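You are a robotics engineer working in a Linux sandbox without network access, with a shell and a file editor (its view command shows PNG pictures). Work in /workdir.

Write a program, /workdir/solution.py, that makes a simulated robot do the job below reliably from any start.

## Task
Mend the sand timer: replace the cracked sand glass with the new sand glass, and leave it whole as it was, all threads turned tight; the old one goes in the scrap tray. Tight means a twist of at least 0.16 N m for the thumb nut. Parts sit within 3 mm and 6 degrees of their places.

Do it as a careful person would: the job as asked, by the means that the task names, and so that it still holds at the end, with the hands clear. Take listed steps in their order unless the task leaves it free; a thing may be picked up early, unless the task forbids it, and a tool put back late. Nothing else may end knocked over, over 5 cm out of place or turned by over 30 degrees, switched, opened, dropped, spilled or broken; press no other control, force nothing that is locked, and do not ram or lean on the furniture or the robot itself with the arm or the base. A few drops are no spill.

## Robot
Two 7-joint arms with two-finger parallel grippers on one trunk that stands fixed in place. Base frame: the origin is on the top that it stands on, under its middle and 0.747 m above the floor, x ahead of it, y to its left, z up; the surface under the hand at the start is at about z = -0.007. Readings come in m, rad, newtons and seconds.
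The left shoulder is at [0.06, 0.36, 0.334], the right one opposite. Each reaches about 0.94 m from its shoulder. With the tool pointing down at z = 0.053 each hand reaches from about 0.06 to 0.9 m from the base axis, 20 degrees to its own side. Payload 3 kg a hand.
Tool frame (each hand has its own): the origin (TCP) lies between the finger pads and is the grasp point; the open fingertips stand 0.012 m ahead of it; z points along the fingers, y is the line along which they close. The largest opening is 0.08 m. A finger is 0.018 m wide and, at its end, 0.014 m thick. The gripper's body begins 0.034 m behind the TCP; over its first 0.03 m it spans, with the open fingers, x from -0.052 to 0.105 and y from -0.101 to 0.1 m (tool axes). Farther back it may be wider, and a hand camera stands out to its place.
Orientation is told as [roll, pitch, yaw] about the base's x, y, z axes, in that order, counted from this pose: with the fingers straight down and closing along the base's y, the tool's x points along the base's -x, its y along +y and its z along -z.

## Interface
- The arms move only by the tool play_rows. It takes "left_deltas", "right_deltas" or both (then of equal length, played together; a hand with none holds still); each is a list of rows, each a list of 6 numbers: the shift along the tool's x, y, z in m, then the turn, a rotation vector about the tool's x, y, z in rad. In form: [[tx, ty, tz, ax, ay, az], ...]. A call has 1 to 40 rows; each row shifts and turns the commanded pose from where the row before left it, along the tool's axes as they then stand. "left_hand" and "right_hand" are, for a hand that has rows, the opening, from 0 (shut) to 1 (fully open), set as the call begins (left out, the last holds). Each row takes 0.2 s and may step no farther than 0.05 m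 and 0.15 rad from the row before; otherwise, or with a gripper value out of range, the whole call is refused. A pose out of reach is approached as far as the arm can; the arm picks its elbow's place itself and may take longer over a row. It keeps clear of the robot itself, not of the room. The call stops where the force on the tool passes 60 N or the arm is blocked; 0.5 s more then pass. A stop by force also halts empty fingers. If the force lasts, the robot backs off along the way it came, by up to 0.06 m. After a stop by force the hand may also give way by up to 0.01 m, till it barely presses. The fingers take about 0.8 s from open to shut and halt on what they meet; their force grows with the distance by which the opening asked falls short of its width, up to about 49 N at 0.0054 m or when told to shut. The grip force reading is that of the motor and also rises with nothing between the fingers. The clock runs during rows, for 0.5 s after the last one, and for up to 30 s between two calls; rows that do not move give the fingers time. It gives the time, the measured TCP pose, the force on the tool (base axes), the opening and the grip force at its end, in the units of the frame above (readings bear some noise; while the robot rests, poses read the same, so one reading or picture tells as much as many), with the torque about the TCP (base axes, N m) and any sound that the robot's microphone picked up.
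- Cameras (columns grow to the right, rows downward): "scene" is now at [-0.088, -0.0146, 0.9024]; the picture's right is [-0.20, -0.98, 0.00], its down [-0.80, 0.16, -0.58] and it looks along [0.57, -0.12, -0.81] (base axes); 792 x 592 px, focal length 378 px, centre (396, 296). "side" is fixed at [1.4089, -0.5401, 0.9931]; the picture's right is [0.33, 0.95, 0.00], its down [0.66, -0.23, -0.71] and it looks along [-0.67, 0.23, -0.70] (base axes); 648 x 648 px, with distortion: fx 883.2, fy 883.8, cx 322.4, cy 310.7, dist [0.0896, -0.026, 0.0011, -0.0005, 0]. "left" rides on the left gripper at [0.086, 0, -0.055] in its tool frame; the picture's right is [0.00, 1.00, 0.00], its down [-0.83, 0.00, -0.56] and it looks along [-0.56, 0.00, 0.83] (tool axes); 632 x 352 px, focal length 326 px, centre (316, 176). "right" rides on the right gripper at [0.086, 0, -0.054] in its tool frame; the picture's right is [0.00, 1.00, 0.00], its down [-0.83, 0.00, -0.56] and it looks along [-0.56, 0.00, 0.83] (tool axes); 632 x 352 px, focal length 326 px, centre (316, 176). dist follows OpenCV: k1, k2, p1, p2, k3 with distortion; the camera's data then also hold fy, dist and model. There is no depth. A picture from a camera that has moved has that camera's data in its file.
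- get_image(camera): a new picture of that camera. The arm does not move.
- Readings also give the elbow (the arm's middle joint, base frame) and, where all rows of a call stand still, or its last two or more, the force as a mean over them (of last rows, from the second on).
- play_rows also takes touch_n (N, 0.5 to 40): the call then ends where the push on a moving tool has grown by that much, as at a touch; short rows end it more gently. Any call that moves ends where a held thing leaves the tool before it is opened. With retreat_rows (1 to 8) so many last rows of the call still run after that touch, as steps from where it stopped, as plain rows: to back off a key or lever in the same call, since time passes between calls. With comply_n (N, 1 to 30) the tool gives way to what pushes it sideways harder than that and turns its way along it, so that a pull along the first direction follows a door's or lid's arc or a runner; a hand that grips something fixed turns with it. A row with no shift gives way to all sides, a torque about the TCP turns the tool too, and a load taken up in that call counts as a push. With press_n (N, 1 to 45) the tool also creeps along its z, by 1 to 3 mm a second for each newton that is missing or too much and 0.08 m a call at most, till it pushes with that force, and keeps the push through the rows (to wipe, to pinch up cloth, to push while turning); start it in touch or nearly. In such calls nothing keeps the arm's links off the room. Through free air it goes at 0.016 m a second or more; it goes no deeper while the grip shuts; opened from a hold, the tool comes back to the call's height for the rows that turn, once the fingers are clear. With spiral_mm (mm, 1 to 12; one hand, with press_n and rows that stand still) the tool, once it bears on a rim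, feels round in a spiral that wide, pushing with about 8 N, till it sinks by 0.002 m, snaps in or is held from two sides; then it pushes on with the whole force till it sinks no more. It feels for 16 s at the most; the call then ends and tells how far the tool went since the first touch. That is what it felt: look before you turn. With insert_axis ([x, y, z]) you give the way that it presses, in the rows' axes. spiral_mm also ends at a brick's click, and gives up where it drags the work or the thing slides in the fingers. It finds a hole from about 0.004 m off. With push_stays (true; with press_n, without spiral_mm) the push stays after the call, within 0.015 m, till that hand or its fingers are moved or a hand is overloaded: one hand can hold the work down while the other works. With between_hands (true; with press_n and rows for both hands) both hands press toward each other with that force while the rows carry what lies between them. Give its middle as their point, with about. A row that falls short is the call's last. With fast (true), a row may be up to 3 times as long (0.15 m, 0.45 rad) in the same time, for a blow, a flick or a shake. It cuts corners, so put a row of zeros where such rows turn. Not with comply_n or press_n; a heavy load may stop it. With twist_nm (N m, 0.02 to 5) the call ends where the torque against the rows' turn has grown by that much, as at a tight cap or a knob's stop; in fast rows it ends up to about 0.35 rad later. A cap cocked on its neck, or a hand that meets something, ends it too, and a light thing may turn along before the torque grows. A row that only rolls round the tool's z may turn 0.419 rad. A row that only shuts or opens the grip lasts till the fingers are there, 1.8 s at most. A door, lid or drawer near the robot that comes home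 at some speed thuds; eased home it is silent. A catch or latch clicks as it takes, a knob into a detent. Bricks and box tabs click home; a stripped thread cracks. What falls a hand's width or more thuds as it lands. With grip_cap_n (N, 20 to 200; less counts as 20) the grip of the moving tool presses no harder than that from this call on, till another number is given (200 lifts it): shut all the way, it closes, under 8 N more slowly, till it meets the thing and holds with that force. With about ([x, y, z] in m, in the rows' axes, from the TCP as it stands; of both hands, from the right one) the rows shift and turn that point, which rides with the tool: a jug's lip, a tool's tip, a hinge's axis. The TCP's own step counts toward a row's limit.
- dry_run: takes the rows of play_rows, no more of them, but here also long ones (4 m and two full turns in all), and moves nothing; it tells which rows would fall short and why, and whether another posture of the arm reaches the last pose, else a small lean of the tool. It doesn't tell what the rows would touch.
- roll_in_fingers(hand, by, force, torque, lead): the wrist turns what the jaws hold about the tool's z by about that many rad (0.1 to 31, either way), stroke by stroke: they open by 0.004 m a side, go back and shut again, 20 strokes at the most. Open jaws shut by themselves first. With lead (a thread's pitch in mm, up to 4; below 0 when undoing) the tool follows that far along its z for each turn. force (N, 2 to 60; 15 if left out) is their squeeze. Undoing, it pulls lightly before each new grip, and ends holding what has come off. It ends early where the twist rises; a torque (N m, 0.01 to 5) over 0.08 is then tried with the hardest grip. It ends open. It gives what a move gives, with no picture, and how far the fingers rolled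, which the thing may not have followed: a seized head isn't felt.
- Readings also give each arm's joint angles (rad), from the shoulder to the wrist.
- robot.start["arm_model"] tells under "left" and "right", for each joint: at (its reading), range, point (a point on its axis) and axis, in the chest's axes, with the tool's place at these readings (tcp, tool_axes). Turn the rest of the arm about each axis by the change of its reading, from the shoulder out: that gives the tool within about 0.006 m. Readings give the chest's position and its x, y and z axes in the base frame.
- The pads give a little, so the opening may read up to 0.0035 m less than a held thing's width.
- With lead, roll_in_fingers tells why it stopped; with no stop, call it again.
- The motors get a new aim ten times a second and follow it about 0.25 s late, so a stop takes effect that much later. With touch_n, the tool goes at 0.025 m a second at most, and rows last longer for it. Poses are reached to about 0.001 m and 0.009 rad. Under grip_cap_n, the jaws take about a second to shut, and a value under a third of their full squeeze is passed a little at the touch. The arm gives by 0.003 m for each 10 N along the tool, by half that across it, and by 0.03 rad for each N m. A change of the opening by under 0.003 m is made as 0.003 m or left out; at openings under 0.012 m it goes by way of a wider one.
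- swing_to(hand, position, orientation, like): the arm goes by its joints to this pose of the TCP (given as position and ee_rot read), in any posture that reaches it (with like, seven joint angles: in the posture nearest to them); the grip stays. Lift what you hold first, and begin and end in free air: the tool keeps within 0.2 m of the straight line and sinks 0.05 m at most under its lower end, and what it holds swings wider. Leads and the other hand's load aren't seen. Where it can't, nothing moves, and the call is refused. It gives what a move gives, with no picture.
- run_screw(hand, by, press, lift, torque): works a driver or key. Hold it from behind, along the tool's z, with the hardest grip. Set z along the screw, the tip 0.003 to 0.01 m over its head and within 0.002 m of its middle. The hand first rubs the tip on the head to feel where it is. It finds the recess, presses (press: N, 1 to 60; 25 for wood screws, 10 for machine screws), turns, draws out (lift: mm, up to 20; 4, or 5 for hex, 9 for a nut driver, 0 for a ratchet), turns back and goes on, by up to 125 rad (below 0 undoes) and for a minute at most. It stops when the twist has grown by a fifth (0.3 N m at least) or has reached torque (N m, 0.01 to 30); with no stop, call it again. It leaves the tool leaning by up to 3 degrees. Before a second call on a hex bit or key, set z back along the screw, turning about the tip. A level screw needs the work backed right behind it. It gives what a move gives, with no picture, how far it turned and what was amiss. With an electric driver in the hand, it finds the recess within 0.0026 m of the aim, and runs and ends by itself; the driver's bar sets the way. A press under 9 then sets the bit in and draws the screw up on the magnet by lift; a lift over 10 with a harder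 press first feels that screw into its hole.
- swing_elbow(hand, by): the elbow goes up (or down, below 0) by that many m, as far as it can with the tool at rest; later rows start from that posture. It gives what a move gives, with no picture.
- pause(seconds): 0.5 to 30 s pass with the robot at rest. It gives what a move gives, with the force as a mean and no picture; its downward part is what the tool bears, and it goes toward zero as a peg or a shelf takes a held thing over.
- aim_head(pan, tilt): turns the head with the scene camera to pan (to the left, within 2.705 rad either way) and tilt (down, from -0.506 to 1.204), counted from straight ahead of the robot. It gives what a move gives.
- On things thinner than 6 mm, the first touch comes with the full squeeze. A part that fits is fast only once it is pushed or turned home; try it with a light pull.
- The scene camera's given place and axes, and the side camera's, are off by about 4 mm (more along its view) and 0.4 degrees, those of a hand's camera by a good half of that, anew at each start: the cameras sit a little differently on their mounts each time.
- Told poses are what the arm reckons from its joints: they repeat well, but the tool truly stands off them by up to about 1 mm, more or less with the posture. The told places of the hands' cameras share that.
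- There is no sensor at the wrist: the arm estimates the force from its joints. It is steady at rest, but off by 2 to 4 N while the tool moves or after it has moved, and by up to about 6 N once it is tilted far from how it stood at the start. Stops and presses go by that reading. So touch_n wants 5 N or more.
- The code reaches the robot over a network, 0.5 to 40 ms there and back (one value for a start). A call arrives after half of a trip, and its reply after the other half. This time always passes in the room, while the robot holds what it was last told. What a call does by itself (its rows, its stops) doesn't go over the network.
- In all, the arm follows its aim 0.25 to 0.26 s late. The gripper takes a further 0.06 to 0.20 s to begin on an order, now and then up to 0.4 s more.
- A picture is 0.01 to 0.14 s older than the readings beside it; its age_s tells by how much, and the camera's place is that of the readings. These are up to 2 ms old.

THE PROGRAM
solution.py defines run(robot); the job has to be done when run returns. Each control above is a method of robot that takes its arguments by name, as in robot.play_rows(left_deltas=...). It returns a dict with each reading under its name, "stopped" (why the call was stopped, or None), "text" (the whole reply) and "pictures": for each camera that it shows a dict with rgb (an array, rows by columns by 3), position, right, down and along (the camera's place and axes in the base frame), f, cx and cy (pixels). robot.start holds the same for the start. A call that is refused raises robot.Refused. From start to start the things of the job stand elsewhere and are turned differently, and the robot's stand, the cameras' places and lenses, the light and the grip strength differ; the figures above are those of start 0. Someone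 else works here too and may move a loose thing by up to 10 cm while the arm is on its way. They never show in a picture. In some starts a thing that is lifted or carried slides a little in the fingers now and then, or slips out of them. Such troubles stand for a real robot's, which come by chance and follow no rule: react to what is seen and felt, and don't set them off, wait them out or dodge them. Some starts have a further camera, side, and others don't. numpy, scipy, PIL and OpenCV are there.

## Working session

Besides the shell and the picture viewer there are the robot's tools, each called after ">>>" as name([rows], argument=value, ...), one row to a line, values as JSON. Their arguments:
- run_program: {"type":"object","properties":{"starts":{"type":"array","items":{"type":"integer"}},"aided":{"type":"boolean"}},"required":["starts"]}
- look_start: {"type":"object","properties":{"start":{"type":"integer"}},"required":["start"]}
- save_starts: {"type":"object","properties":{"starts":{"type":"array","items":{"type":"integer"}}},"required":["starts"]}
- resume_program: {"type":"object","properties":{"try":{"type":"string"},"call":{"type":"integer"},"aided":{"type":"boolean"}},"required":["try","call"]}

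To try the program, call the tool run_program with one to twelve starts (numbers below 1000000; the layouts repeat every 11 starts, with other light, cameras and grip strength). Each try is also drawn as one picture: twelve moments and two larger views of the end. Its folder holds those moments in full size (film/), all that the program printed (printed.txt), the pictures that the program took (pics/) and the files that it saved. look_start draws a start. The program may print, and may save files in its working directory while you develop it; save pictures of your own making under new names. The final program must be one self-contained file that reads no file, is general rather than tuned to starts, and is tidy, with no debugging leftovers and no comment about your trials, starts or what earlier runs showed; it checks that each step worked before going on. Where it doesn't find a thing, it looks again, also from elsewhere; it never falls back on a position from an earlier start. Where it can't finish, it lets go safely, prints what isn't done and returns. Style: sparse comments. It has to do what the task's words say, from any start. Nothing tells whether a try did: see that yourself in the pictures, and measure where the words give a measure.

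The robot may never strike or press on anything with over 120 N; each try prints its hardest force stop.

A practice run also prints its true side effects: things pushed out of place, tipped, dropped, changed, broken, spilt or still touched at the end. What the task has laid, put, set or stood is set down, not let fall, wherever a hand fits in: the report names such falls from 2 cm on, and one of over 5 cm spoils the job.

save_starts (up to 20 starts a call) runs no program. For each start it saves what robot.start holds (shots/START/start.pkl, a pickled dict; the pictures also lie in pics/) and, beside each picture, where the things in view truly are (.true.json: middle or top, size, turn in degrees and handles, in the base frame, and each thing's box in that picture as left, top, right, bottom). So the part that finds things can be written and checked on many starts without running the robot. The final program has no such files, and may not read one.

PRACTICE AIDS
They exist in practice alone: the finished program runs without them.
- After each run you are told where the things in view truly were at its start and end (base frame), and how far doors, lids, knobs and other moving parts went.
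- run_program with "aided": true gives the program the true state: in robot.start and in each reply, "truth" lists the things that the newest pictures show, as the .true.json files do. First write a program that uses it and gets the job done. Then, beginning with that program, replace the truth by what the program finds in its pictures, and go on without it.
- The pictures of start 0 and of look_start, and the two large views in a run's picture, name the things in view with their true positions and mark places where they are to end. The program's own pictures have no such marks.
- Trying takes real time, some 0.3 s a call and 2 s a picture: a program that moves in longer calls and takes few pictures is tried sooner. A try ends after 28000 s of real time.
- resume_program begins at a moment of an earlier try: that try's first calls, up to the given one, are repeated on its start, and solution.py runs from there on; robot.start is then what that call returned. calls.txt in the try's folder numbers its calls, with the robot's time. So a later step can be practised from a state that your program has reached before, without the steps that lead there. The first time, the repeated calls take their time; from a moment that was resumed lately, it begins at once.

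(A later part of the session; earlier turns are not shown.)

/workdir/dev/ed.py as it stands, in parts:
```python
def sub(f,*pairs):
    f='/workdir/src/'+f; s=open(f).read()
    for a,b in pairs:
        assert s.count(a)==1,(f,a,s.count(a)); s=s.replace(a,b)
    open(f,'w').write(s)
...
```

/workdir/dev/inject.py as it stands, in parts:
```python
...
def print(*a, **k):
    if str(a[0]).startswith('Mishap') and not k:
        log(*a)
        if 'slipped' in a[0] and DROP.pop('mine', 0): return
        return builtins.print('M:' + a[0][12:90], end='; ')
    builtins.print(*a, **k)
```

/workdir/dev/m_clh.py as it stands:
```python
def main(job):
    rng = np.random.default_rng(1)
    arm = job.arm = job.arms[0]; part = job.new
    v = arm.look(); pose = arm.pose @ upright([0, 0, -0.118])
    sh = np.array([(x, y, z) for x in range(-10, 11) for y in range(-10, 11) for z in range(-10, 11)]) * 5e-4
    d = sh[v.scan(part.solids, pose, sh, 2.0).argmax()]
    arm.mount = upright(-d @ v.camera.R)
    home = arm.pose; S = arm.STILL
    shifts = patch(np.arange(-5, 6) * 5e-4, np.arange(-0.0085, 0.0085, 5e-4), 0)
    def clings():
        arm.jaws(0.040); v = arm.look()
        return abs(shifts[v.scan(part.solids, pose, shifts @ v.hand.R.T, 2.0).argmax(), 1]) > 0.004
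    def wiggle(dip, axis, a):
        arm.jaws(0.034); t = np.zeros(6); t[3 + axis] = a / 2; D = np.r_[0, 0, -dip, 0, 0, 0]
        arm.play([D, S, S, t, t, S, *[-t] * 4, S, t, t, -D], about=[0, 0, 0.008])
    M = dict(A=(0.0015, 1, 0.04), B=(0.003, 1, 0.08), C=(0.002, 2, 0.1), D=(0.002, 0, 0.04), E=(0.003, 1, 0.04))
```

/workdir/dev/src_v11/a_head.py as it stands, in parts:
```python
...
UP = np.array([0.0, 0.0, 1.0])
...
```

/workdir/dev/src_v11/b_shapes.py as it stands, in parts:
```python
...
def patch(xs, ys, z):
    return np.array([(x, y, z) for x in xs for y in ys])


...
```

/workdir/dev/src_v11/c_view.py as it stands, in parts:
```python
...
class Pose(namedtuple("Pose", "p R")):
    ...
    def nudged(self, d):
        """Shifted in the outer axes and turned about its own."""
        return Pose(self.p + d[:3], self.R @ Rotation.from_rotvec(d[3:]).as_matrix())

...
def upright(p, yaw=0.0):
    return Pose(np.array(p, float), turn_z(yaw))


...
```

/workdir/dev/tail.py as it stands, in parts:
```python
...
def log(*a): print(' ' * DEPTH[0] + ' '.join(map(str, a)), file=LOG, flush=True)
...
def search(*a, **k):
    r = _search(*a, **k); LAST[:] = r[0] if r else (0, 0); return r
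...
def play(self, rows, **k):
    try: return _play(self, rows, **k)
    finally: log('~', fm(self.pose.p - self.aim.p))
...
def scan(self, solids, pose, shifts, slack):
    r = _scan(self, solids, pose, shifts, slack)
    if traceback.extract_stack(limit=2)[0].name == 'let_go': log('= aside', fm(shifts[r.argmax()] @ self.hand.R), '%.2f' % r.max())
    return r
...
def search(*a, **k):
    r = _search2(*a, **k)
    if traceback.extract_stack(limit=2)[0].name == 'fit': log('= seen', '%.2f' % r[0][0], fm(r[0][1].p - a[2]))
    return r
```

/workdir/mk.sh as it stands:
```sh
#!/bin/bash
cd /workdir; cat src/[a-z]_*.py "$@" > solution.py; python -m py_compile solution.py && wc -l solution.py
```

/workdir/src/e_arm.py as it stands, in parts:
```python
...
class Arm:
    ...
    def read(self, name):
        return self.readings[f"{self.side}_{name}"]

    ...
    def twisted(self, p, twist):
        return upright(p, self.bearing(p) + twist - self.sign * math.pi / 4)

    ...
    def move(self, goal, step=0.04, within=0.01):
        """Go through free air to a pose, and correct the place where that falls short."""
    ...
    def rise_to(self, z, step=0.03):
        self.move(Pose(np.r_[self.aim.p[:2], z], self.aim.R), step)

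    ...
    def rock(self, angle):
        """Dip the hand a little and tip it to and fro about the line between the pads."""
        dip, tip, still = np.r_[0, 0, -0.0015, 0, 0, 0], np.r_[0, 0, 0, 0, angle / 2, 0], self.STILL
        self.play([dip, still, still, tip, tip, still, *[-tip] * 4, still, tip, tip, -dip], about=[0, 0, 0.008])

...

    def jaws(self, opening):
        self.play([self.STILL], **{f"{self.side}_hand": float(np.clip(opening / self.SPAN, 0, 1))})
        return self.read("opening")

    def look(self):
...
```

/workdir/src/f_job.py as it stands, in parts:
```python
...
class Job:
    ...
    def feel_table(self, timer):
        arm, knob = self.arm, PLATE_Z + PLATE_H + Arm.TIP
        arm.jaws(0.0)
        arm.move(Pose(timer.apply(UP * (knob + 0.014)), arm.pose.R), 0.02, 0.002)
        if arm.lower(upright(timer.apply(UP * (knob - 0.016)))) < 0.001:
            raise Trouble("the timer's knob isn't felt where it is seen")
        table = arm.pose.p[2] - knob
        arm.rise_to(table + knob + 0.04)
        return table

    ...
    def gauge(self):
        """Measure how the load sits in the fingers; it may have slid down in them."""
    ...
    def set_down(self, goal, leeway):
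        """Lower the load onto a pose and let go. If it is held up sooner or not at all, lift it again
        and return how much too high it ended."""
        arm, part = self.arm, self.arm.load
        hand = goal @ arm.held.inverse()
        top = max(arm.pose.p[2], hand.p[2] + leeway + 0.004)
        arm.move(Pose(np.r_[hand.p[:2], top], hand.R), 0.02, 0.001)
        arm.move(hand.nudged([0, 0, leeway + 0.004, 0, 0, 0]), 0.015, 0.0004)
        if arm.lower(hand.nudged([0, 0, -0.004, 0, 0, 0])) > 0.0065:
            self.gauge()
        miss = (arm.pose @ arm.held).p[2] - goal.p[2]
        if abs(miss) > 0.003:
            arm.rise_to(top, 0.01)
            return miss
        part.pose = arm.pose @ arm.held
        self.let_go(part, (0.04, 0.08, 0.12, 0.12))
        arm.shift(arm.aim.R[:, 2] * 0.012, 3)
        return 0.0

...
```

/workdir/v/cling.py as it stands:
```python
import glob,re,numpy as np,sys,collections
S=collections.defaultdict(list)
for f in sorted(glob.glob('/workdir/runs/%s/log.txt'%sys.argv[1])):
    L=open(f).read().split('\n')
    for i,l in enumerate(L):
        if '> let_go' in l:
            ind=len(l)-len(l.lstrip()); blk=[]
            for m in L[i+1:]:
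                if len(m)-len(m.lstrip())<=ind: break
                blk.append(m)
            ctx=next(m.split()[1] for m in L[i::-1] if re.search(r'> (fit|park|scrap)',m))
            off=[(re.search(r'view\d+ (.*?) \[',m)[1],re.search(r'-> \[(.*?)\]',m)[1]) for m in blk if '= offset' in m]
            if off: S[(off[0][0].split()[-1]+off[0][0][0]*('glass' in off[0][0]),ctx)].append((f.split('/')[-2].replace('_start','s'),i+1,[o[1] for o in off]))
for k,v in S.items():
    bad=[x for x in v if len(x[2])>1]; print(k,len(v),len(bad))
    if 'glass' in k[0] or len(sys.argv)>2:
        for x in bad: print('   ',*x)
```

```bash
cd /workdir && python - <<'EOF'
import glob,re,collections,numpy as np
R=[]; nom=dict(glass=116.5,nut=16.2,plate=23.4,cup=13.7)
seen=set()
for f in sorted(glob.glob('runs/0[2345]*/log.txt')):
    L=[l for l in open(f,errors='ignore') if not l.strip().startswith('~')]
    for i,l in enumerate(L):
        m=re.search(r'= grasp .*?(glass|nut|plate|cup).* -> True',l)
        if m:
            o=re.search(r' o([\d.]+) g(\d+)',L[i-1])
            if not o: continue
            res=None; slide=0
            for j in range(i+1,min(i+150,len(L))):
                if 'INJECTED' in L[j] or '= grasp' in L[j]: break
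                if 'left the tool' in L[j]: res='drop'; break
                g=re.search(r'= gauge.*held \[([^\]]*)\]',L[j])
                if g: slide=-float(g.group(1).split(',')[2])-nom[m.group(1)]; res='slide' if slide>1.8 else 'ok'; break
            if res: R.append((f.split('/')[1],m.group(1),int(o.group(2)),res,slide))
for lo,hi in ((0,40),(40,48),(48,58),(58,99)):
    c=collections.Counter(r[3] for r in R if lo<=r[2]<hi and r[0]>'03'); print(lo,hi,dict(c),np.round([r[4] for r in R if lo<=r[2]<hi and r[3]=='slide' and r[0]>'03' and r[1]!='nut'],1))
B=collections.defaultdict(list)
for r in R:
    if r[0]>'043': B[r[0]].append(r[1][0]+{'ok':'.','drop':'X','slide':'%d'%round(r[4])}[r[3]])
for k,v in B.items():
    if len(v)>6 and any(x[1]!='.' for x in v): print(k,*v)
print(sum(len(v)>6 for v in B.values()))
EOF
```

```text
0 40 {'ok': 150, 'drop': 7, 'slide': 4} [6.  1.9 4.4]
40 48 {'ok': 199, 'slide': 14, 'drop': 7} [2.8 2.6 2.6 6.9 3.9 4.2 3.2 7.5 3.1 4.3 5.5]
48 58 {'ok': 78, 'drop': 2, 'slide': 4} [5.]
58 99 {'ok': 174, 'slide': 11, 'drop': 7} [2.9 7.2 7.  4.3 2.7 2.4 4.2 1.9]
044_start22 n. n. n. p. c. g. g. c. p. nX n3 n. n.
044_start24 n. n. n. p. c. g. g. c. p3 n. n. n.
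044_start25 n. n. n. p. c. g. g3 c. p. n. n. n.
044_start31 n. n. n. p. c. g. g5 c. p. n. n. n.
044_start32 n. n3 n. p. c. g. g. c. p3 n. n. n.
046_start44 n. n. n. pX p. c. g. g6 c. pX p. n. n. nX n.
046_start48 n. n. n. p. c. g3 g7 c.
046_start51 n. n. n. pX p. c. g. g. c. p. n. n.
046_start52 n. nX n. n. p. c. g. g. c. p. n. n. n.
047_start33 n. n. n. p4 c. g4 g. c. p. n. n.
047_start35 n. n. n. p2 c. g. g. c. p. n. n. n.
048_start33 n. n. n. p3 c. g. g. c. pX p. n. n.
048_start34 n. n. n. p7 c. g. g. c. p7 nX n. n.
048_start43 n. nX n. n2 p8 c. g. g. c. p3 n. n. n.
052_start55 n. n. n. p. c. g. g. c. p. n. n. nX n.
052_start56 n. n. n. p4 c. g. g. c. p. n. n. n.
052_start57 nX n. n. n. pX p. c. g. g. c. p. n. n. n.
052_start59 nX n. n. n. p. c. g. gX g. c. p. n2 n. n.
052_start60 n. n. n. p. c. g3 g. c. p. nX n. n. n.
052_start62 n3 n. nX n. p. c. g. g. c. p. n. n. n.
052_start64 n. n. n. p. c. g. g2 c. p. n. n. n.
052_start65 n. n. n. n. p. c. g. g. c. pX pX p4 n. n. n.
052_start66 n. n. nX n. p. c. g. g4 c. p. n. n. n.
053_start77 n. n. n. p4 c. g. g. c.
055_start79 n. n. n. n2 pX pX p6 c. g. g. c. p. n. n. n.
055_start82 n. n. n. p. c. g. g2 c. p. n. n. n.
055_start83 n. n. n. p. c. g. g. c. p. n3 n. n.
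47
```

```bash
cd /workdir && python v/cling.py '0[345]*' | cut -c1-150 | tail -32; cat dev/m_clh.py - > dev/m_cling3.py <<'EOF'
    arm.jaws(0.033); arm.rock(0.04); print('first', clings())
    arm.rise_to(0.26); part = job.cup
    home = arm.twisted(np.array([0.5, 0.181, -0.0095 + 0.014]), 0.4)
    arm.move(home.nudged([0, 0, 0.25, 0, 0, 0])); arm.jaws(0.06); arm.move(home.nudged([0, 0, 0.02, 0, 0, 0]), 0.03, 0.001)
    shifts = patch(np.arange(-8, 9) * 5e-4, np.arange(-0.0085, 0.0085, 5e-4), 0)
    pose = upright(home.p - UP * 0.014)
    def clings():
        arm.jaws(0.060); v = arm.look()
        return abs(shifts[v.scan(part.solids, pose, shifts @ v.hand.R.T, 2.0).argmax(), 1]) > 0.004
    for trial in range(120):
        dz = rng.uniform(-0.0018, 0.002); a = rng.uniform(-0.3, 0.3); cap = (200, 20)[trial % 2]
        arm.move(home.nudged([rng.uniform(-1, 1) * 1e-3, rng.uniform(-1, 1) * 1e-3, dz, 0, 0, a]), 0.005, 0.002)
        arm.play([S], grip_cap_n=cap, left_hand=0.0); z = arm.pose.p[2] - home.p[2]
        arm.play([[0, 0, 0.003, 0, 0, 0], S, [0, 0, -0.0025, 0, 0, 0], [0, 0, -0.0025, 0, 0, 0]])
        out = ''
        while clings() and len(out) < 8:
            out += '*'
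            if len(out) > 1: arm.jaws(part.width - 0.001)
            arm.jaws(part.width + 0.003); arm.rock(0.04)
        if out: arm.jaws(part.width - 0.001); arm.jaws(0.055)
        print('%.1f%s%s' % (z * 1000, 'HL'[trial % 2], out), end=' ')
        if len(out) >= 8: break
EOF
./mk.sh dev/tail.py dev/m_cling3.py
```

```text
('1', 'park') 4 0
('2', 'park') 3 0
('3', 'park') 2 0
('glassn', 'park') 1 0
('nut', 'park') 194 2
('plate', 'park') 54 0
('cup', 'park') 52 6
('glassc', 'scrap') 50 5
    044s29 1347 ['-1.5,-1.5,0.0', '-1.5,0.0,0.0']
    047s38 1293 ['1.0,-2.0,0.0', '1.0,-0.5,0.0']
    048s33 1303 ['1.5,-1.5,0.0', '1.5,-1.5,0.0']
    052s57 1525 ['0.5,-3.5,0.0', '0.5,0.0,0.0']
    055s88 1973 ['0.0,-7.0,0.0', '-0.5,-0.5,0.0']
('glassn', 'fit') 47 1
    048s37 1409 ['-1.5,-2.0,0.0', '-1.0,-1.5,0.0']
('cup', 'fit') 47 2
('plate', 'fit') 45 0
2102 solution.py
```

>>> resume_program(try="056_start97", call=652)

```text
start 97: the program ran to its end; ended at 1281 s after 270 calls; force stops 3, the hardest at 60 N; side effects: none; picture: runs/069_start97/film.png
truly, at the start (base frame, m): timer frame middle [0.448, -0.053, 0.076], turned 48.0 degrees; new sand glass middle [0.372, 0.283, 0.057], turned 82.0 degrees; top plate middle [0.448, -0.053, 0.154], turned 48.0 degrees; thumb nut middle [0.415, -0.023, 0.161], turned 48.0 degrees; thumb nut middle [0.439, -0.097, 0.161], turned 48.0 degrees; thumb nut middle [0.491, -0.039, 0.161], turned 48.0 degrees; cracked sand glass middle [0.448, -0.053, 0.079], turned 48.0 degrees; scrap tray top [0.517, -0.245, -0.005], turned 63.0 degrees; scrap tray middle [0.517, -0.245, 0.006], turned 63.0 degrees
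truly, at the end (base frame, m): timer frame middle [0.44, -0.067, 0.076], turned 26.0 degrees; new sand glass middle [0.441, -0.067, 0.079], turned -4.0 degrees; cork cup middle [0.504, 0.178, -0.004], turned 15.0 degrees; top plate middle [0.42, -0.359, 0.004], turned -68.0 degrees; thumb nut middle [0.561, 0.122, 0.001], turned -153.0 degrees; thumb nut middle [0.54, -0.36, 0.001], turned -150.0 degrees; thumb nut middle [0.44, 0.202, 0.001], turned -133.0 degrees; cracked sand glass middle [0.517, -0.245, 0.053], turned -60.0 degrees; scrap tray top [0.517, -0.245, -0.005], turned 63.0 degrees; spares board middle [0.387, 0.347, -0.002], turned 84.0 degrees; timer leaflet middle [0.211, -0.028, 0.123], turned 93.0 degrees; scrap tray middle [0.517, -0.245, 0.006], turned 63.0 degrees
first False
-0.1H -1.6L -0.5H -1.9L -1.8H -0.0L 1.0H -1.9L -0.7H* -1.8L -1.0H 1.8L -2.0H -1.9L 0.4H -1.9L 1.1H -0.1L 0.5H -0.8L -0.9H -0.0L -1.8H -1.7L -1.7H -0.7L* 0.5H 0.3L -1.8H -1.6L -1.5H -1.6L -1.7H 1.1L -0.8H* -1.8L -1.7H -0.8L -1.8H -1.8L -1.9H -1.7L -1.7H -0.9L -1.8H 0.3L FAILED 270 1280.7 Trouble('the left arm was stopped: stopped in row 2 (left hand): the force on the tool passed its limit at 60 N (the readings are from after the stop); the commanded pose is now the measured one') ~~~~~~~~~~^^^^^^^^^^^^
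```

```bash
cd /workdir && grep -n "jaws(0.0)" src/* && python - <<'EOF'
exec(open('dev/ed.py').read())
sub('e_arm.py',('''    def jaws(self, opening):
        self.play([self.STILL], **{f"{self.side}_hand": float(np.clip(opening / self.SPAN, 0, 1))})
        return self.read("opening")
''','''    def jaws(self, opening, **options):
        self.play([self.STILL], **{f"{self.side}_hand": float(np.clip(opening / self.SPAN, 0, 1))}, **options)
        return self.read("opening")

    def shut(self, gently=False):
        return self.jaws(0.0, grip_cap_n=20 if gently else 200)
'''))
sub('f_job.py',('''        arm.jaws(0.0)
        if abs(arm.read("opening") - part.width + 0.001) > 0.004:''','''        if abs(arm.shut(part in (self.old, self.new)) - part.width + 0.001) > 0.004:'''),
('(0.04, 0.08, 0.12, 0.12)','(0.04, 0.08, 0.12) * 2'))
EOF
sed -i 's/\.jaws(0\.0)/.shut()/' src/f_job.py src/g_nuts.py src/h_fallen.py; grep -n "shut(" src/*; ./mk.sh dev/tail.py dev/m_plain.py 2>&1 | tail -1; ls dev/m_*
```

```text
src/f_job.py:310:        arm.jaws(0.0)
src/f_job.py:328:        arm.jaws(0.0)
src/g_nuts.py:47:        if abs(self.arm.jaws(0.0) - nut.width) > 0.004:
src/h_fallen.py:183:        if there and abs(arm.jaws(0.0) - hold.width + 0.001) < 0.005:
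src/h_fallen.py:262:            if 0.006 < arm.jaws(0.0) < 0.014:
src/e_arm.py:248:    def shut(self, gently=False):
src/f_job.py:310:        arm.shut()
src/f_job.py:328:        if abs(arm.shut(part in (self.old, self.new)) - part.width + 0.001) > 0.004:
src/g_nuts.py:47:        if abs(self.arm.shut() - nut.width) > 0.004:
src/h_fallen.py:183:        if there and abs(arm.shut() - hold.width + 0.001) < 0.005:
src/h_fallen.py:262:            if 0.006 < arm.shut() < 0.014:
2066 solution.py
dev/m_clh.py
dev/m_cling.py
dev/m_cling2.py
dev/m_cling3.py
dev/m_data.py
dev/m_full.py
dev/m_glass.py
dev/m_knob.py
dev/m_prof.py
dev/m_resume.py
dev/m_tight1.py
dev/m_truthfall.py
```

```bash
cd /workdir && cp -r src dev/src_v12 && ./mk.sh dev/tail.py
```

```text
2066 solution.py
```

>>> run_program(starts=[102,103,104,105,106,107,108,109,110,111,112,113], aided=true)

```text
start 102: the program ran to its end; ended at 1763 s after 1209 calls; force stops 0; side effects: none; picture: runs/070_start102/film.png
truly, at the start (base frame, m): timer frame middle [0.544, 0.058, 0.081], turned 61.0 degrees; new sand glass middle [0.501, 0.269, 0.062], turned -107.0 degrees; top plate middle [0.544, 0.058, 0.16], turned 61.0 degrees; thumb nut middle [0.504, 0.079, 0.167], turned 61.0 degrees; thumb nut middle [0.545, 0.013, 0.167], turned 61.0 degrees; thumb nut middle [0.582, 0.081, 0.167], turned 61.0 degrees; cracked sand glass middle [0.544, 0.058, 0.084], turned 61.0 degrees; scrap tray top [0.497, -0.222, 0.0], turned 103.0 degrees; scrap tray middle [0.497, -0.222, 0.011], turned 103.0 degrees; spares board middle [0.509, 0.312, 0.003], turned 89.0 degrees
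truly, at the end (base frame, m): timer frame middle [0.544, 0.059, 0.081], turned 61.0 degrees; new sand glass middle [0.545, 0.059, 0.084], turned -47.0 degrees; cork cup middle [0.544, 0.058, 0.141], turned 118.0 degrees; top plate middle [0.544, 0.058, 0.16], turned 61.0 degrees; thumb nut middle [0.505, 0.081, 0.167], turned -2.0 degrees; thumb nut middle [0.545, 0.014, 0.167], turned -163.0 degrees; thumb nut middle [0.583, 0.082, 0.167], turned -33.0 degrees; cracked sand glass middle [0.5, -0.22, 0.058], turned -50.0 degrees; scrap tray top [0.497, -0.222, 0.0], turned 103.0 degrees; polishing cloth middle [0.352, 0.603, 0.023], its own corners [[0.367, 0.587, -0.003], [0.336, 0.697, 0.004], [0.325, 0.545, 0.049], [0.323, 0.487, -0.003]], 19% lying open
[] [0.5, 0.36, 0.33]
done 1209 calls 1762.8 s

start 103: the program ran to its end; ended at 1837 s after 1225 calls; force stops 0; side effects: none; picture: runs/070_start103/film.png
truly, at the start (base frame, m): timer frame middle [0.36, 0.055, 0.083], turned 123.0 degrees; new sand glass middle [0.419, 0.228, 0.064], turned 56.0 degrees; top plate middle [0.36, 0.054, 0.161], turned 123.0 degrees; thumb nut middle [0.322, 0.03, 0.168], turned 123.0 degrees; thumb nut middle [0.4, 0.034, 0.168], turned 123.0 degrees; thumb nut middle [0.357, 0.099, 0.168], turned 123.0 degrees; cracked sand glass middle [0.36, 0.055, 0.086], turned 123.0 degrees; scrap tray top [0.414, -0.284, 0.002], turned 112.0 degrees; spares board middle [0.439, 0.283, 0.005], turned 97.0 degrees; scrap tray middle [0.414, -0.284, 0.013], turned 112.0 degrees
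truly, at the end (base frame, m): timer frame middle [0.359, 0.055, 0.083], turned 123.0 degrees; new sand glass middle [0.359, 0.055, 0.086], turned 41.0 degrees; top plate middle [0.36, 0.056, 0.161], turned 123.0 degrees; thumb nut middle [0.322, 0.03, 0.168], turned 92.0 degrees; thumb nut middle [0.399, 0.035, 0.168], turned -3.0 degrees; thumb nut middle [0.357, 0.1, 0.168], turned 23.0 degrees; cracked sand glass middle [0.418, -0.285, 0.06], turned 59.0 degrees; scrap tray top [0.414, -0.284, 0.002], turned 112.0 degrees
[] [0.35, 0.39, 0.34]
done 1225 calls 1837.4 s

start 104: the program ran to its end; ended at 1827 s after 1229 calls; force stops 0; side effects: none; picture: runs/070_start104/film.png
truly, at the start (base frame, m): timer frame middle [0.472, -0.207, 0.081], turned 170.0 degrees; new sand glass middle [0.343, 0.013, 0.061], turned 110.0 degrees; top plate middle [0.472, -0.207, 0.159], turned 170.0 degrees; thumb nut middle [0.465, -0.252, 0.166], turned 170.0 degrees; thumb nut middle [0.514, -0.191, 0.166], turned 170.0 degrees; thumb nut middle [0.437, -0.178, 0.166], turned 170.0 degrees; cracked sand glass middle [0.472, -0.207, 0.083], turned 170.0 degrees; scrap tray top [0.754, -0.346, -0.001], turned 108.0 degrees; timer leaflet middle [0.278, -0.292, 0.128], turned 137.0 degrees
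truly, at the end (base frame, m): timer frame middle [0.471, -0.208, 0.081], turned 170.0 degrees; new sand glass middle [0.472, -0.207, 0.083], turned 59.0 degrees; top plate middle [0.472, -0.207, 0.159], turned 169.0 degrees; thumb nut middle [0.463, -0.252, 0.166], turned 140.0 degrees; thumb nut middle [0.514, -0.192, 0.166], turned 67.0 degrees; thumb nut middle [0.437, -0.178, 0.166], turned 106.0 degrees; cracked sand glass middle [0.754, -0.346, 0.057], turned 173.0 degrees; scrap tray top [0.754, -0.346, -0.001], turned 108.0 degrees
Mishap: the cracked glass slipped out of the fingers
[] [0.33, 0.34, 0.32]
done 1229 calls 1826.8 s

start 105: the program ran to its end; ended at 1956 s after 1312 calls; force stops 0; side effects: none; picture: runs/070_start105/film.png
truly, at the start (base frame, m): timer frame middle [0.425, -0.062, 0.077], turned 112.0 degrees; new sand glass middle [0.54, 0.218, 0.058], turned 4.0 degrees; top plate middle [0.424, -0.062, 0.155], turned 112.0 degrees; thumb nut middle [0.383, -0.079, 0.162], turned 112.0 degrees; thumb nut middle [0.46, -0.089, 0.162], turned 112.0 degrees; thumb nut middle [0.431, -0.017, 0.162], turned 112.0 degrees; cracked sand glass middle [0.425, -0.062, 0.08], turned 112.0 degrees; scrap tray top [0.502, -0.276, -0.004], turned 67.0 degrees; scrap tray middle [0.502, -0.276, 0.007], turned 67.0 degrees; spares board middle [0.516, 0.294, -0.001], turned 82.0 degrees
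truly, at the end (base frame, m): timer frame middle [0.423, -0.062, 0.077], turned 112.0 degrees; new sand glass middle [0.422, -0.062, 0.08], turned -114.0 degrees; cork cup middle [0.423, -0.062, 0.136], turned -14.0 degrees; top plate middle [0.423, -0.061, 0.155], turned 112.0 degrees; thumb nut middle [0.382, -0.079, 0.162], turned 77.0 degrees; thumb nut middle [0.459, -0.089, 0.162], turned 62.0 degrees; thumb nut middle [0.429, -0.017, 0.162], turned 69.0 degrees; cracked sand glass middle [0.5, -0.275, 0.054], turned 60.0 degrees; scrap tray top [0.502, -0.276, -0.004], turned 67.0 degrees; polishing cloth middle [0.359, 0.565, 0.019], its own corners [[0.374, 0.549, -0.007], [0.343, 0.658, 0.0], [0.332, 0.507, 0.044], [0.33, 0.448, -0.007]], 19% lying open
Mishap: the first thumb nut slipped out of the fingers
Mishap: the first thumb nut slipped out of the fingers
[] [0.5, 0.33, 0.41]
done 1312 calls 1955.9 s

start 106: the program ran to its end; ended at 1786 s after 1233 calls; force stops 0; side effects: none; picture: runs/070_start106/film.png
truly, at the start (base frame, m): timer frame middle [0.499, 0.13, 0.081], turned 133.0 degrees; new sand glass middle [0.411, 0.318, 0.061], turned -158.0 degrees; top plate middle [0.499, 0.13, 0.159], turned 133.0 degrees; thumb nut middle [0.466, 0.099, 0.166], turned 133.0 degrees; thumb nut middle [0.542, 0.117, 0.166], turned 133.0 degrees; thumb nut middle [0.488, 0.174, 0.166], turned 133.0 degrees; cracked sand glass middle [0.499, 0.13, 0.083], turned 133.0 degrees; scrap tray top [0.49, -0.223, -0.001], turned 104.0 degrees; spares board middle [0.44, 0.363, 0.002], turned 88.0 degrees
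truly, at the end (base frame, m): timer frame middle [0.498, 0.13, 0.081], turned 134.0 degrees; new sand glass middle [0.499, 0.13, 0.083], turned -145.0 degrees; top plate middle [0.499, 0.13, 0.159], turned 134.0 degrees; thumb nut middle [0.466, 0.099, 0.166], turned 7.0 degrees; thumb nut middle [0.542, 0.117, 0.166], turned 24.0 degrees; thumb nut middle [0.488, 0.174, 0.166], turned 97.0 degrees; cracked sand glass middle [0.49, -0.223, 0.057], turned 70.0 degrees; scrap tray top [0.49, -0.223, -0.001], turned 104.0 degrees; polishing cloth middle [0.338, 0.627, 0.023], its own corners [[0.353, 0.612, -0.004], [0.319, 0.72, 0.004], [0.312, 0.569, 0.048], [0.311, 0.51, -0.004]], 19% lying open
[] [0.38, 0.4, 0.38]
done 1233 calls 1786.0 s

start 107: the program ran to its end; ended at 1754 s after 1178 calls; force stops 0; side effects: none; picture: runs/070_start107/film.png
truly, at the start (base frame, m): timer frame middle [0.498, -0.215, 0.075], turned 59.0 degrees; new sand glass middle [0.362, -0.012, 0.056], turned -26.0 degrees; top plate middle [0.498, -0.215, 0.154], turned 59.0 degrees; thumb nut middle [0.459, -0.192, 0.161], turned 59.0 degrees; thumb nut middle [0.497, -0.26, 0.161], turned 59.0 degrees; thumb nut middle [0.537, -0.193, 0.161], turned 59.0 degrees; cracked sand glass middle [0.498, -0.215, 0.078], turned 59.0 degrees; scrap tray top [0.661, -0.448, -0.006], turned 126.0 degrees; timer leaflet middle [0.249, -0.305, 0.123], turned 130.0 degrees; spares board middle [0.33, 0.028, -0.003], turned 119.0 degrees; scrap tray middle [0.661, -0.448, 0.005], turned 126.0 degrees
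truly, at the end (base frame, m): timer frame middle [0.498, -0.216, 0.075], turned 59.0 degrees; new sand glass middle [0.498, -0.215, 0.078], turned -67.0 degrees; top plate middle [0.499, -0.215, 0.153], turned 59.0 degrees; thumb nut middle [0.459, -0.193, 0.16], turned 9.0 degrees; thumb nut middle [0.497, -0.261, 0.16], turned -29.0 degrees; thumb nut middle [0.537, -0.194, 0.16], turned 31.0 degrees; cracked sand glass middle [0.662, -0.448, 0.052], turned 38.0 degrees; scrap tray top [0.661, -0.448, -0.006], turned 126.0 degrees
[] [0.34, 0.34, 0.34]
done 1178 calls 1754.1 s

start 108: the program ran to its end; ended at 1328 s after 765 calls; force stops 0; side effects: none; picture: runs/070_start108/film.png
truly, at the start (base frame, m): timer frame middle [0.448, -0.053, 0.076], turned 48.0 degrees; new sand glass middle [0.372, 0.283, 0.057], turned 82.0 degrees; top plate middle [0.448, -0.053, 0.154], turned 48.0 degrees; thumb nut middle [0.415, -0.023, 0.161], turned 48.0 degrees; thumb nut middle [0.439, -0.097, 0.161], turned 48.0 degrees; thumb nut middle [0.491, -0.039, 0.161], turned 48.0 degrees; cracked sand glass middle [0.448, -0.053, 0.079], turned 48.0 degrees; scrap tray top [0.517, -0.245, -0.005], turned 63.0 degrees; scrap tray middle [0.517, -0.245, 0.006], turned 63.0 degrees; spares board middle [0.387, 0.347, -0.002], turned 84.0 degrees
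truly, at the end (base frame, m): timer frame middle [0.414, -0.095, 0.076], turned -123.0 degrees; new sand glass middle [0.372, 0.283, 0.057], turned 82.0 degrees; top plate middle [0.414, -0.094, 0.154], turned -123.0 degrees; thumb nut middle [0.56, 0.14, 0.001], turned -103.0 degrees; thumb nut middle [0.417, -0.05, 0.164], turned 127.0 degrees; thumb nut middle [0.441, 0.201, 0.001], turned -130.0 degrees; cracked sand glass middle [0.414, -0.095, 0.079], turned -121.0 degrees; scrap tray top [0.505, -0.27, -0.005], turned 78.0 degrees
Mishap: the timer is lost from sight
Mishap: the third thumb nut isn't seen on its stud
["the cracked glass isn't in the scrap tray", "the new glass isn't in its place", "the first thumb nut isn't felt to be tight", "the second thumb nut isn't felt to be tight", "the third thumb nut isn't felt to be tight"] []
FAILED 765 1328.2 Stuck('the third thumb nut is nowhere to be seen') ~^^^^^^^^^^^^^^^

start 109: the program ran to its end; ended at 1847 s after 1253 calls; force stops 0; side effects: none; picture: runs/070_start109/film.png
truly, at the start (base frame, m): timer frame middle [0.503, 0.062, 0.079], turned 133.0 degrees; new sand glass middle [0.433, 0.357, 0.06], turned 76.0 degrees; top plate middle [0.503, 0.062, 0.157], turned 133.0 degrees; thumb nut middle [0.47, 0.031, 0.164], turned 133.0 degrees; thumb nut middle [0.546, 0.049, 0.164], turned 133.0 degrees; thumb nut middle [0.493, 0.106, 0.164], turned 133.0 degrees; cracked sand glass middle [0.503, 0.062, 0.082], turned 133.0 degrees; scrap tray top [0.514, -0.151, -0.002], turned 130.0 degrees; scrap tray middle [0.514, -0.151, 0.009], turned 130.0 degrees
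truly, at the end (base frame, m): timer frame middle [0.503, 0.062, 0.079], turned 134.0 degrees; new sand glass middle [0.503, 0.062, 0.082], turned -40.0 degrees; cork cup middle [0.503, 0.063, 0.139], turned 126.0 degrees; top plate middle [0.504, 0.062, 0.157], turned 133.0 degrees; thumb nut middle [0.471, 0.031, 0.164], turned 38.0 degrees; thumb nut middle [0.546, 0.05, 0.164], turned 63.0 degrees; thumb nut middle [0.493, 0.106, 0.164], turned 64.0 degrees; cracked sand glass middle [0.515, -0.15, 0.056], turned -160.0 degrees; scrap tray top [0.514, -0.151, -0.002], turned 130.0 degrees
Mishap: the top plate doesn't come down flat
[] [0.4, 0.34, 0.39]
done 1253 calls 1847.0 s

start 110: the program ran to its end; ended at 1711 s after 1185 calls; force stops 0; side effects: none; picture: runs/070_start110/film.png
truly, at the start (base frame, m): timer frame middle [0.501, -0.276, 0.078], turned 107.0 degrees; new sand glass middle [0.351, 0.006, 0.059], turned 42.0 degrees; top plate middle [0.501, -0.276, 0.157], turned 107.0 degrees; thumb nut middle [0.458, -0.289, 0.164], turned 107.0 degrees; thumb nut middle [0.534, -0.306, 0.164], turned 107.0 degrees; thumb nut middle [0.511, -0.232, 0.164], turned 107.0 degrees; cracked sand glass middle [0.501, -0.276, 0.081], turned 107.0 degrees; scrap tray top [0.726, -0.397, -0.003], turned 141.0 degrees; timer leaflet middle [0.331, -0.377, 0.126], turned 131.0 degrees; spares board middle [0.322, 0.069, 0.0], turned 137.0 degrees
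truly, at the end (base frame, m): timer frame middle [0.501, -0.276, 0.078], turned 106.0 degrees; new sand glass middle [0.502, -0.276, 0.081], turned -72.0 degrees; top plate middle [0.502, -0.276, 0.157], turned 107.0 degrees; thumb nut middle [0.458, -0.289, 0.164], turned 36.0 degrees; thumb nut middle [0.534, -0.307, 0.164], turned 138.0 degrees; thumb nut middle [0.512, -0.232, 0.164], turned 67.0 degrees; cracked sand glass middle [0.726, -0.396, 0.055], turned 169.0 degrees; scrap tray top [0.726, -0.397, -0.003], turned 141.0 degrees
[] [0.36, 0.36, 0.33]
done 1185 calls 1711.3 s

start 111: the program ran to its end; ended at 1739 s after 1203 calls; force stops 0; side effects: none; picture: runs/070_start111/film.png
truly, at the start (base frame, m): timer frame middle [0.441, -0.2, 0.083], turned 115.0 degrees; new sand glass middle [0.322, -0.063, 0.064], turned 76.0 degrees; top plate middle [0.441, -0.2, 0.161], turned 115.0 degrees; thumb nut middle [0.401, -0.219, 0.168], turned 115.0 degrees; thumb nut middle [0.478, -0.225, 0.168], turned 115.0 degrees; thumb nut middle [0.445, -0.155, 0.168], turned 115.0 degrees; cracked sand glass middle [0.441, -0.2, 0.086], turned 115.0 degrees; scrap tray top [0.67, -0.399, 0.002], turned 137.0 degrees; scrap tray middle [0.67, -0.399, 0.013], turned 137.0 degrees
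truly, at the end (base frame, m): timer frame middle [0.442, -0.2, 0.083], turned 115.0 degrees; new sand glass middle [0.443, -0.2, 0.086], turned -39.0 degrees; top plate middle [0.442, -0.2, 0.161], turned 115.0 degrees; thumb nut middle [0.401, -0.219, 0.168], turned -16.0 degrees; thumb nut middle [0.479, -0.225, 0.168], turned 34.0 degrees; thumb nut middle [0.445, -0.155, 0.168], turned 145.0 degrees; cracked sand glass middle [0.669, -0.398, 0.06], turned 172.0 degrees; scrap tray top [0.67, -0.399, 0.002], turned 137.0 degrees
[] [0.34, 0.41, 0.35]
done 1203 calls 1738.8 s

start 112: the program ran to its end; ended at 1775 s after 1218 calls; force stops 0; side effects: none; picture: runs/070_start112/film.png
truly, at the start (base frame, m): timer frame middle [0.363, 0.07, 0.081], turned 110.0 degrees; new sand glass middle [0.436, 0.282, 0.062], turned -157.0 degrees; top plate middle [0.363, 0.07, 0.159], turned 110.0 degrees; thumb nut middle [0.321, 0.055, 0.166], turned 110.0 degrees; thumb nut middle [0.398, 0.041, 0.166], turned 110.0 degrees; thumb nut middle [0.371, 0.115, 0.166], turned 110.0 degrees; cracked sand glass middle [0.363, 0.07, 0.084], turned 110.0 degrees; scrap tray top [0.391, -0.261, 0.0], turned 54.0 degrees; scrap tray middle [0.391, -0.261, 0.011], turned 54.0 degrees; spares board middle [0.472, 0.322, 0.003], turned 75.0 degrees
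truly, at the end (base frame, m): timer frame middle [0.363, 0.068, 0.081], turned 110.0 degrees; new sand glass middle [0.363, 0.069, 0.084], turned -168.0 degrees; top plate middle [0.363, 0.069, 0.159], turned 110.0 degrees; thumb nut middle [0.32, 0.053, 0.166], turned -7.0 degrees; thumb nut middle [0.397, 0.039, 0.166], turned 40.0 degrees; thumb nut middle [0.371, 0.112, 0.166], turned 115.0 degrees; cracked sand glass middle [0.391, -0.259, 0.058], turned 71.0 degrees; scrap tray top [0.391, -0.261, 0.0], turned 54.0 degrees; polishing cloth middle [0.35, 0.616, 0.023], its own corners [[0.365, 0.6, -0.003], [0.334, 0.709, 0.004], [0.323, 0.558, 0.048], [0.322, 0.499, -0.003]], 19% lying open
[] [0.3, 0.33, 0.35]
done 1218 calls 1775.2 s

start 113: the program ran to its end; ended at 1748 s after 1194 calls; force stops 0; side effects: none; picture: runs/070_start113/film.png
truly, at the start (base frame, m): timer frame middle [0.544, 0.058, 0.081], turned 61.0 degrees; new sand glass middle [0.501, 0.269, 0.062], turned -107.0 degrees; top plate middle [0.544, 0.058, 0.16], turned 61.0 degrees; thumb nut middle [0.504, 0.079, 0.167], turned 61.0 degrees; thumb nut middle [0.545, 0.013, 0.167], turned 61.0 degrees; thumb nut middle [0.582, 0.081, 0.167], turned 61.0 degrees; cracked sand glass middle [0.544, 0.058, 0.084], turned 61.0 degrees; scrap tray top [0.497, -0.222, 0.0], turned 103.0 degrees; spares board middle [0.509, 0.312, 0.003], turned 89.0 degrees; scrap tray middle [0.497, -0.222, 0.011], turned 103.0 degrees
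truly, at the end (base frame, m): timer frame middle [0.545, 0.056, 0.081], turned 61.0 degrees; new sand glass middle [0.545, 0.056, 0.084], turned 74.0 degrees; cork cup middle [0.544, 0.057, 0.141], turned -15.0 degrees; top plate middle [0.545, 0.057, 0.16], turned 61.0 degrees; thumb nut middle [0.505, 0.077, 0.167], turned 23.0 degrees; thumb nut middle [0.546, 0.011, 0.167], turned 13.0 degrees; thumb nut middle [0.583, 0.079, 0.167], turned 99.0 degrees; cracked sand glass middle [0.498, -0.223, 0.058], turned -171.0 degrees; scrap tray top [0.497, -0.222, 0.0], turned 103.0 degrees; polishing cloth middle [0.352, 0.603, 0.023], its own corners [[0.367, 0.587, -0.003], [0.336, 0.697, 0.004], [0.325, 0.545, 0.049], [0.323, 0.487, -0.003]], 19% lying open
[] [0.34, 0.35, 0.39]
done 1194 calls 1748.5 s
```

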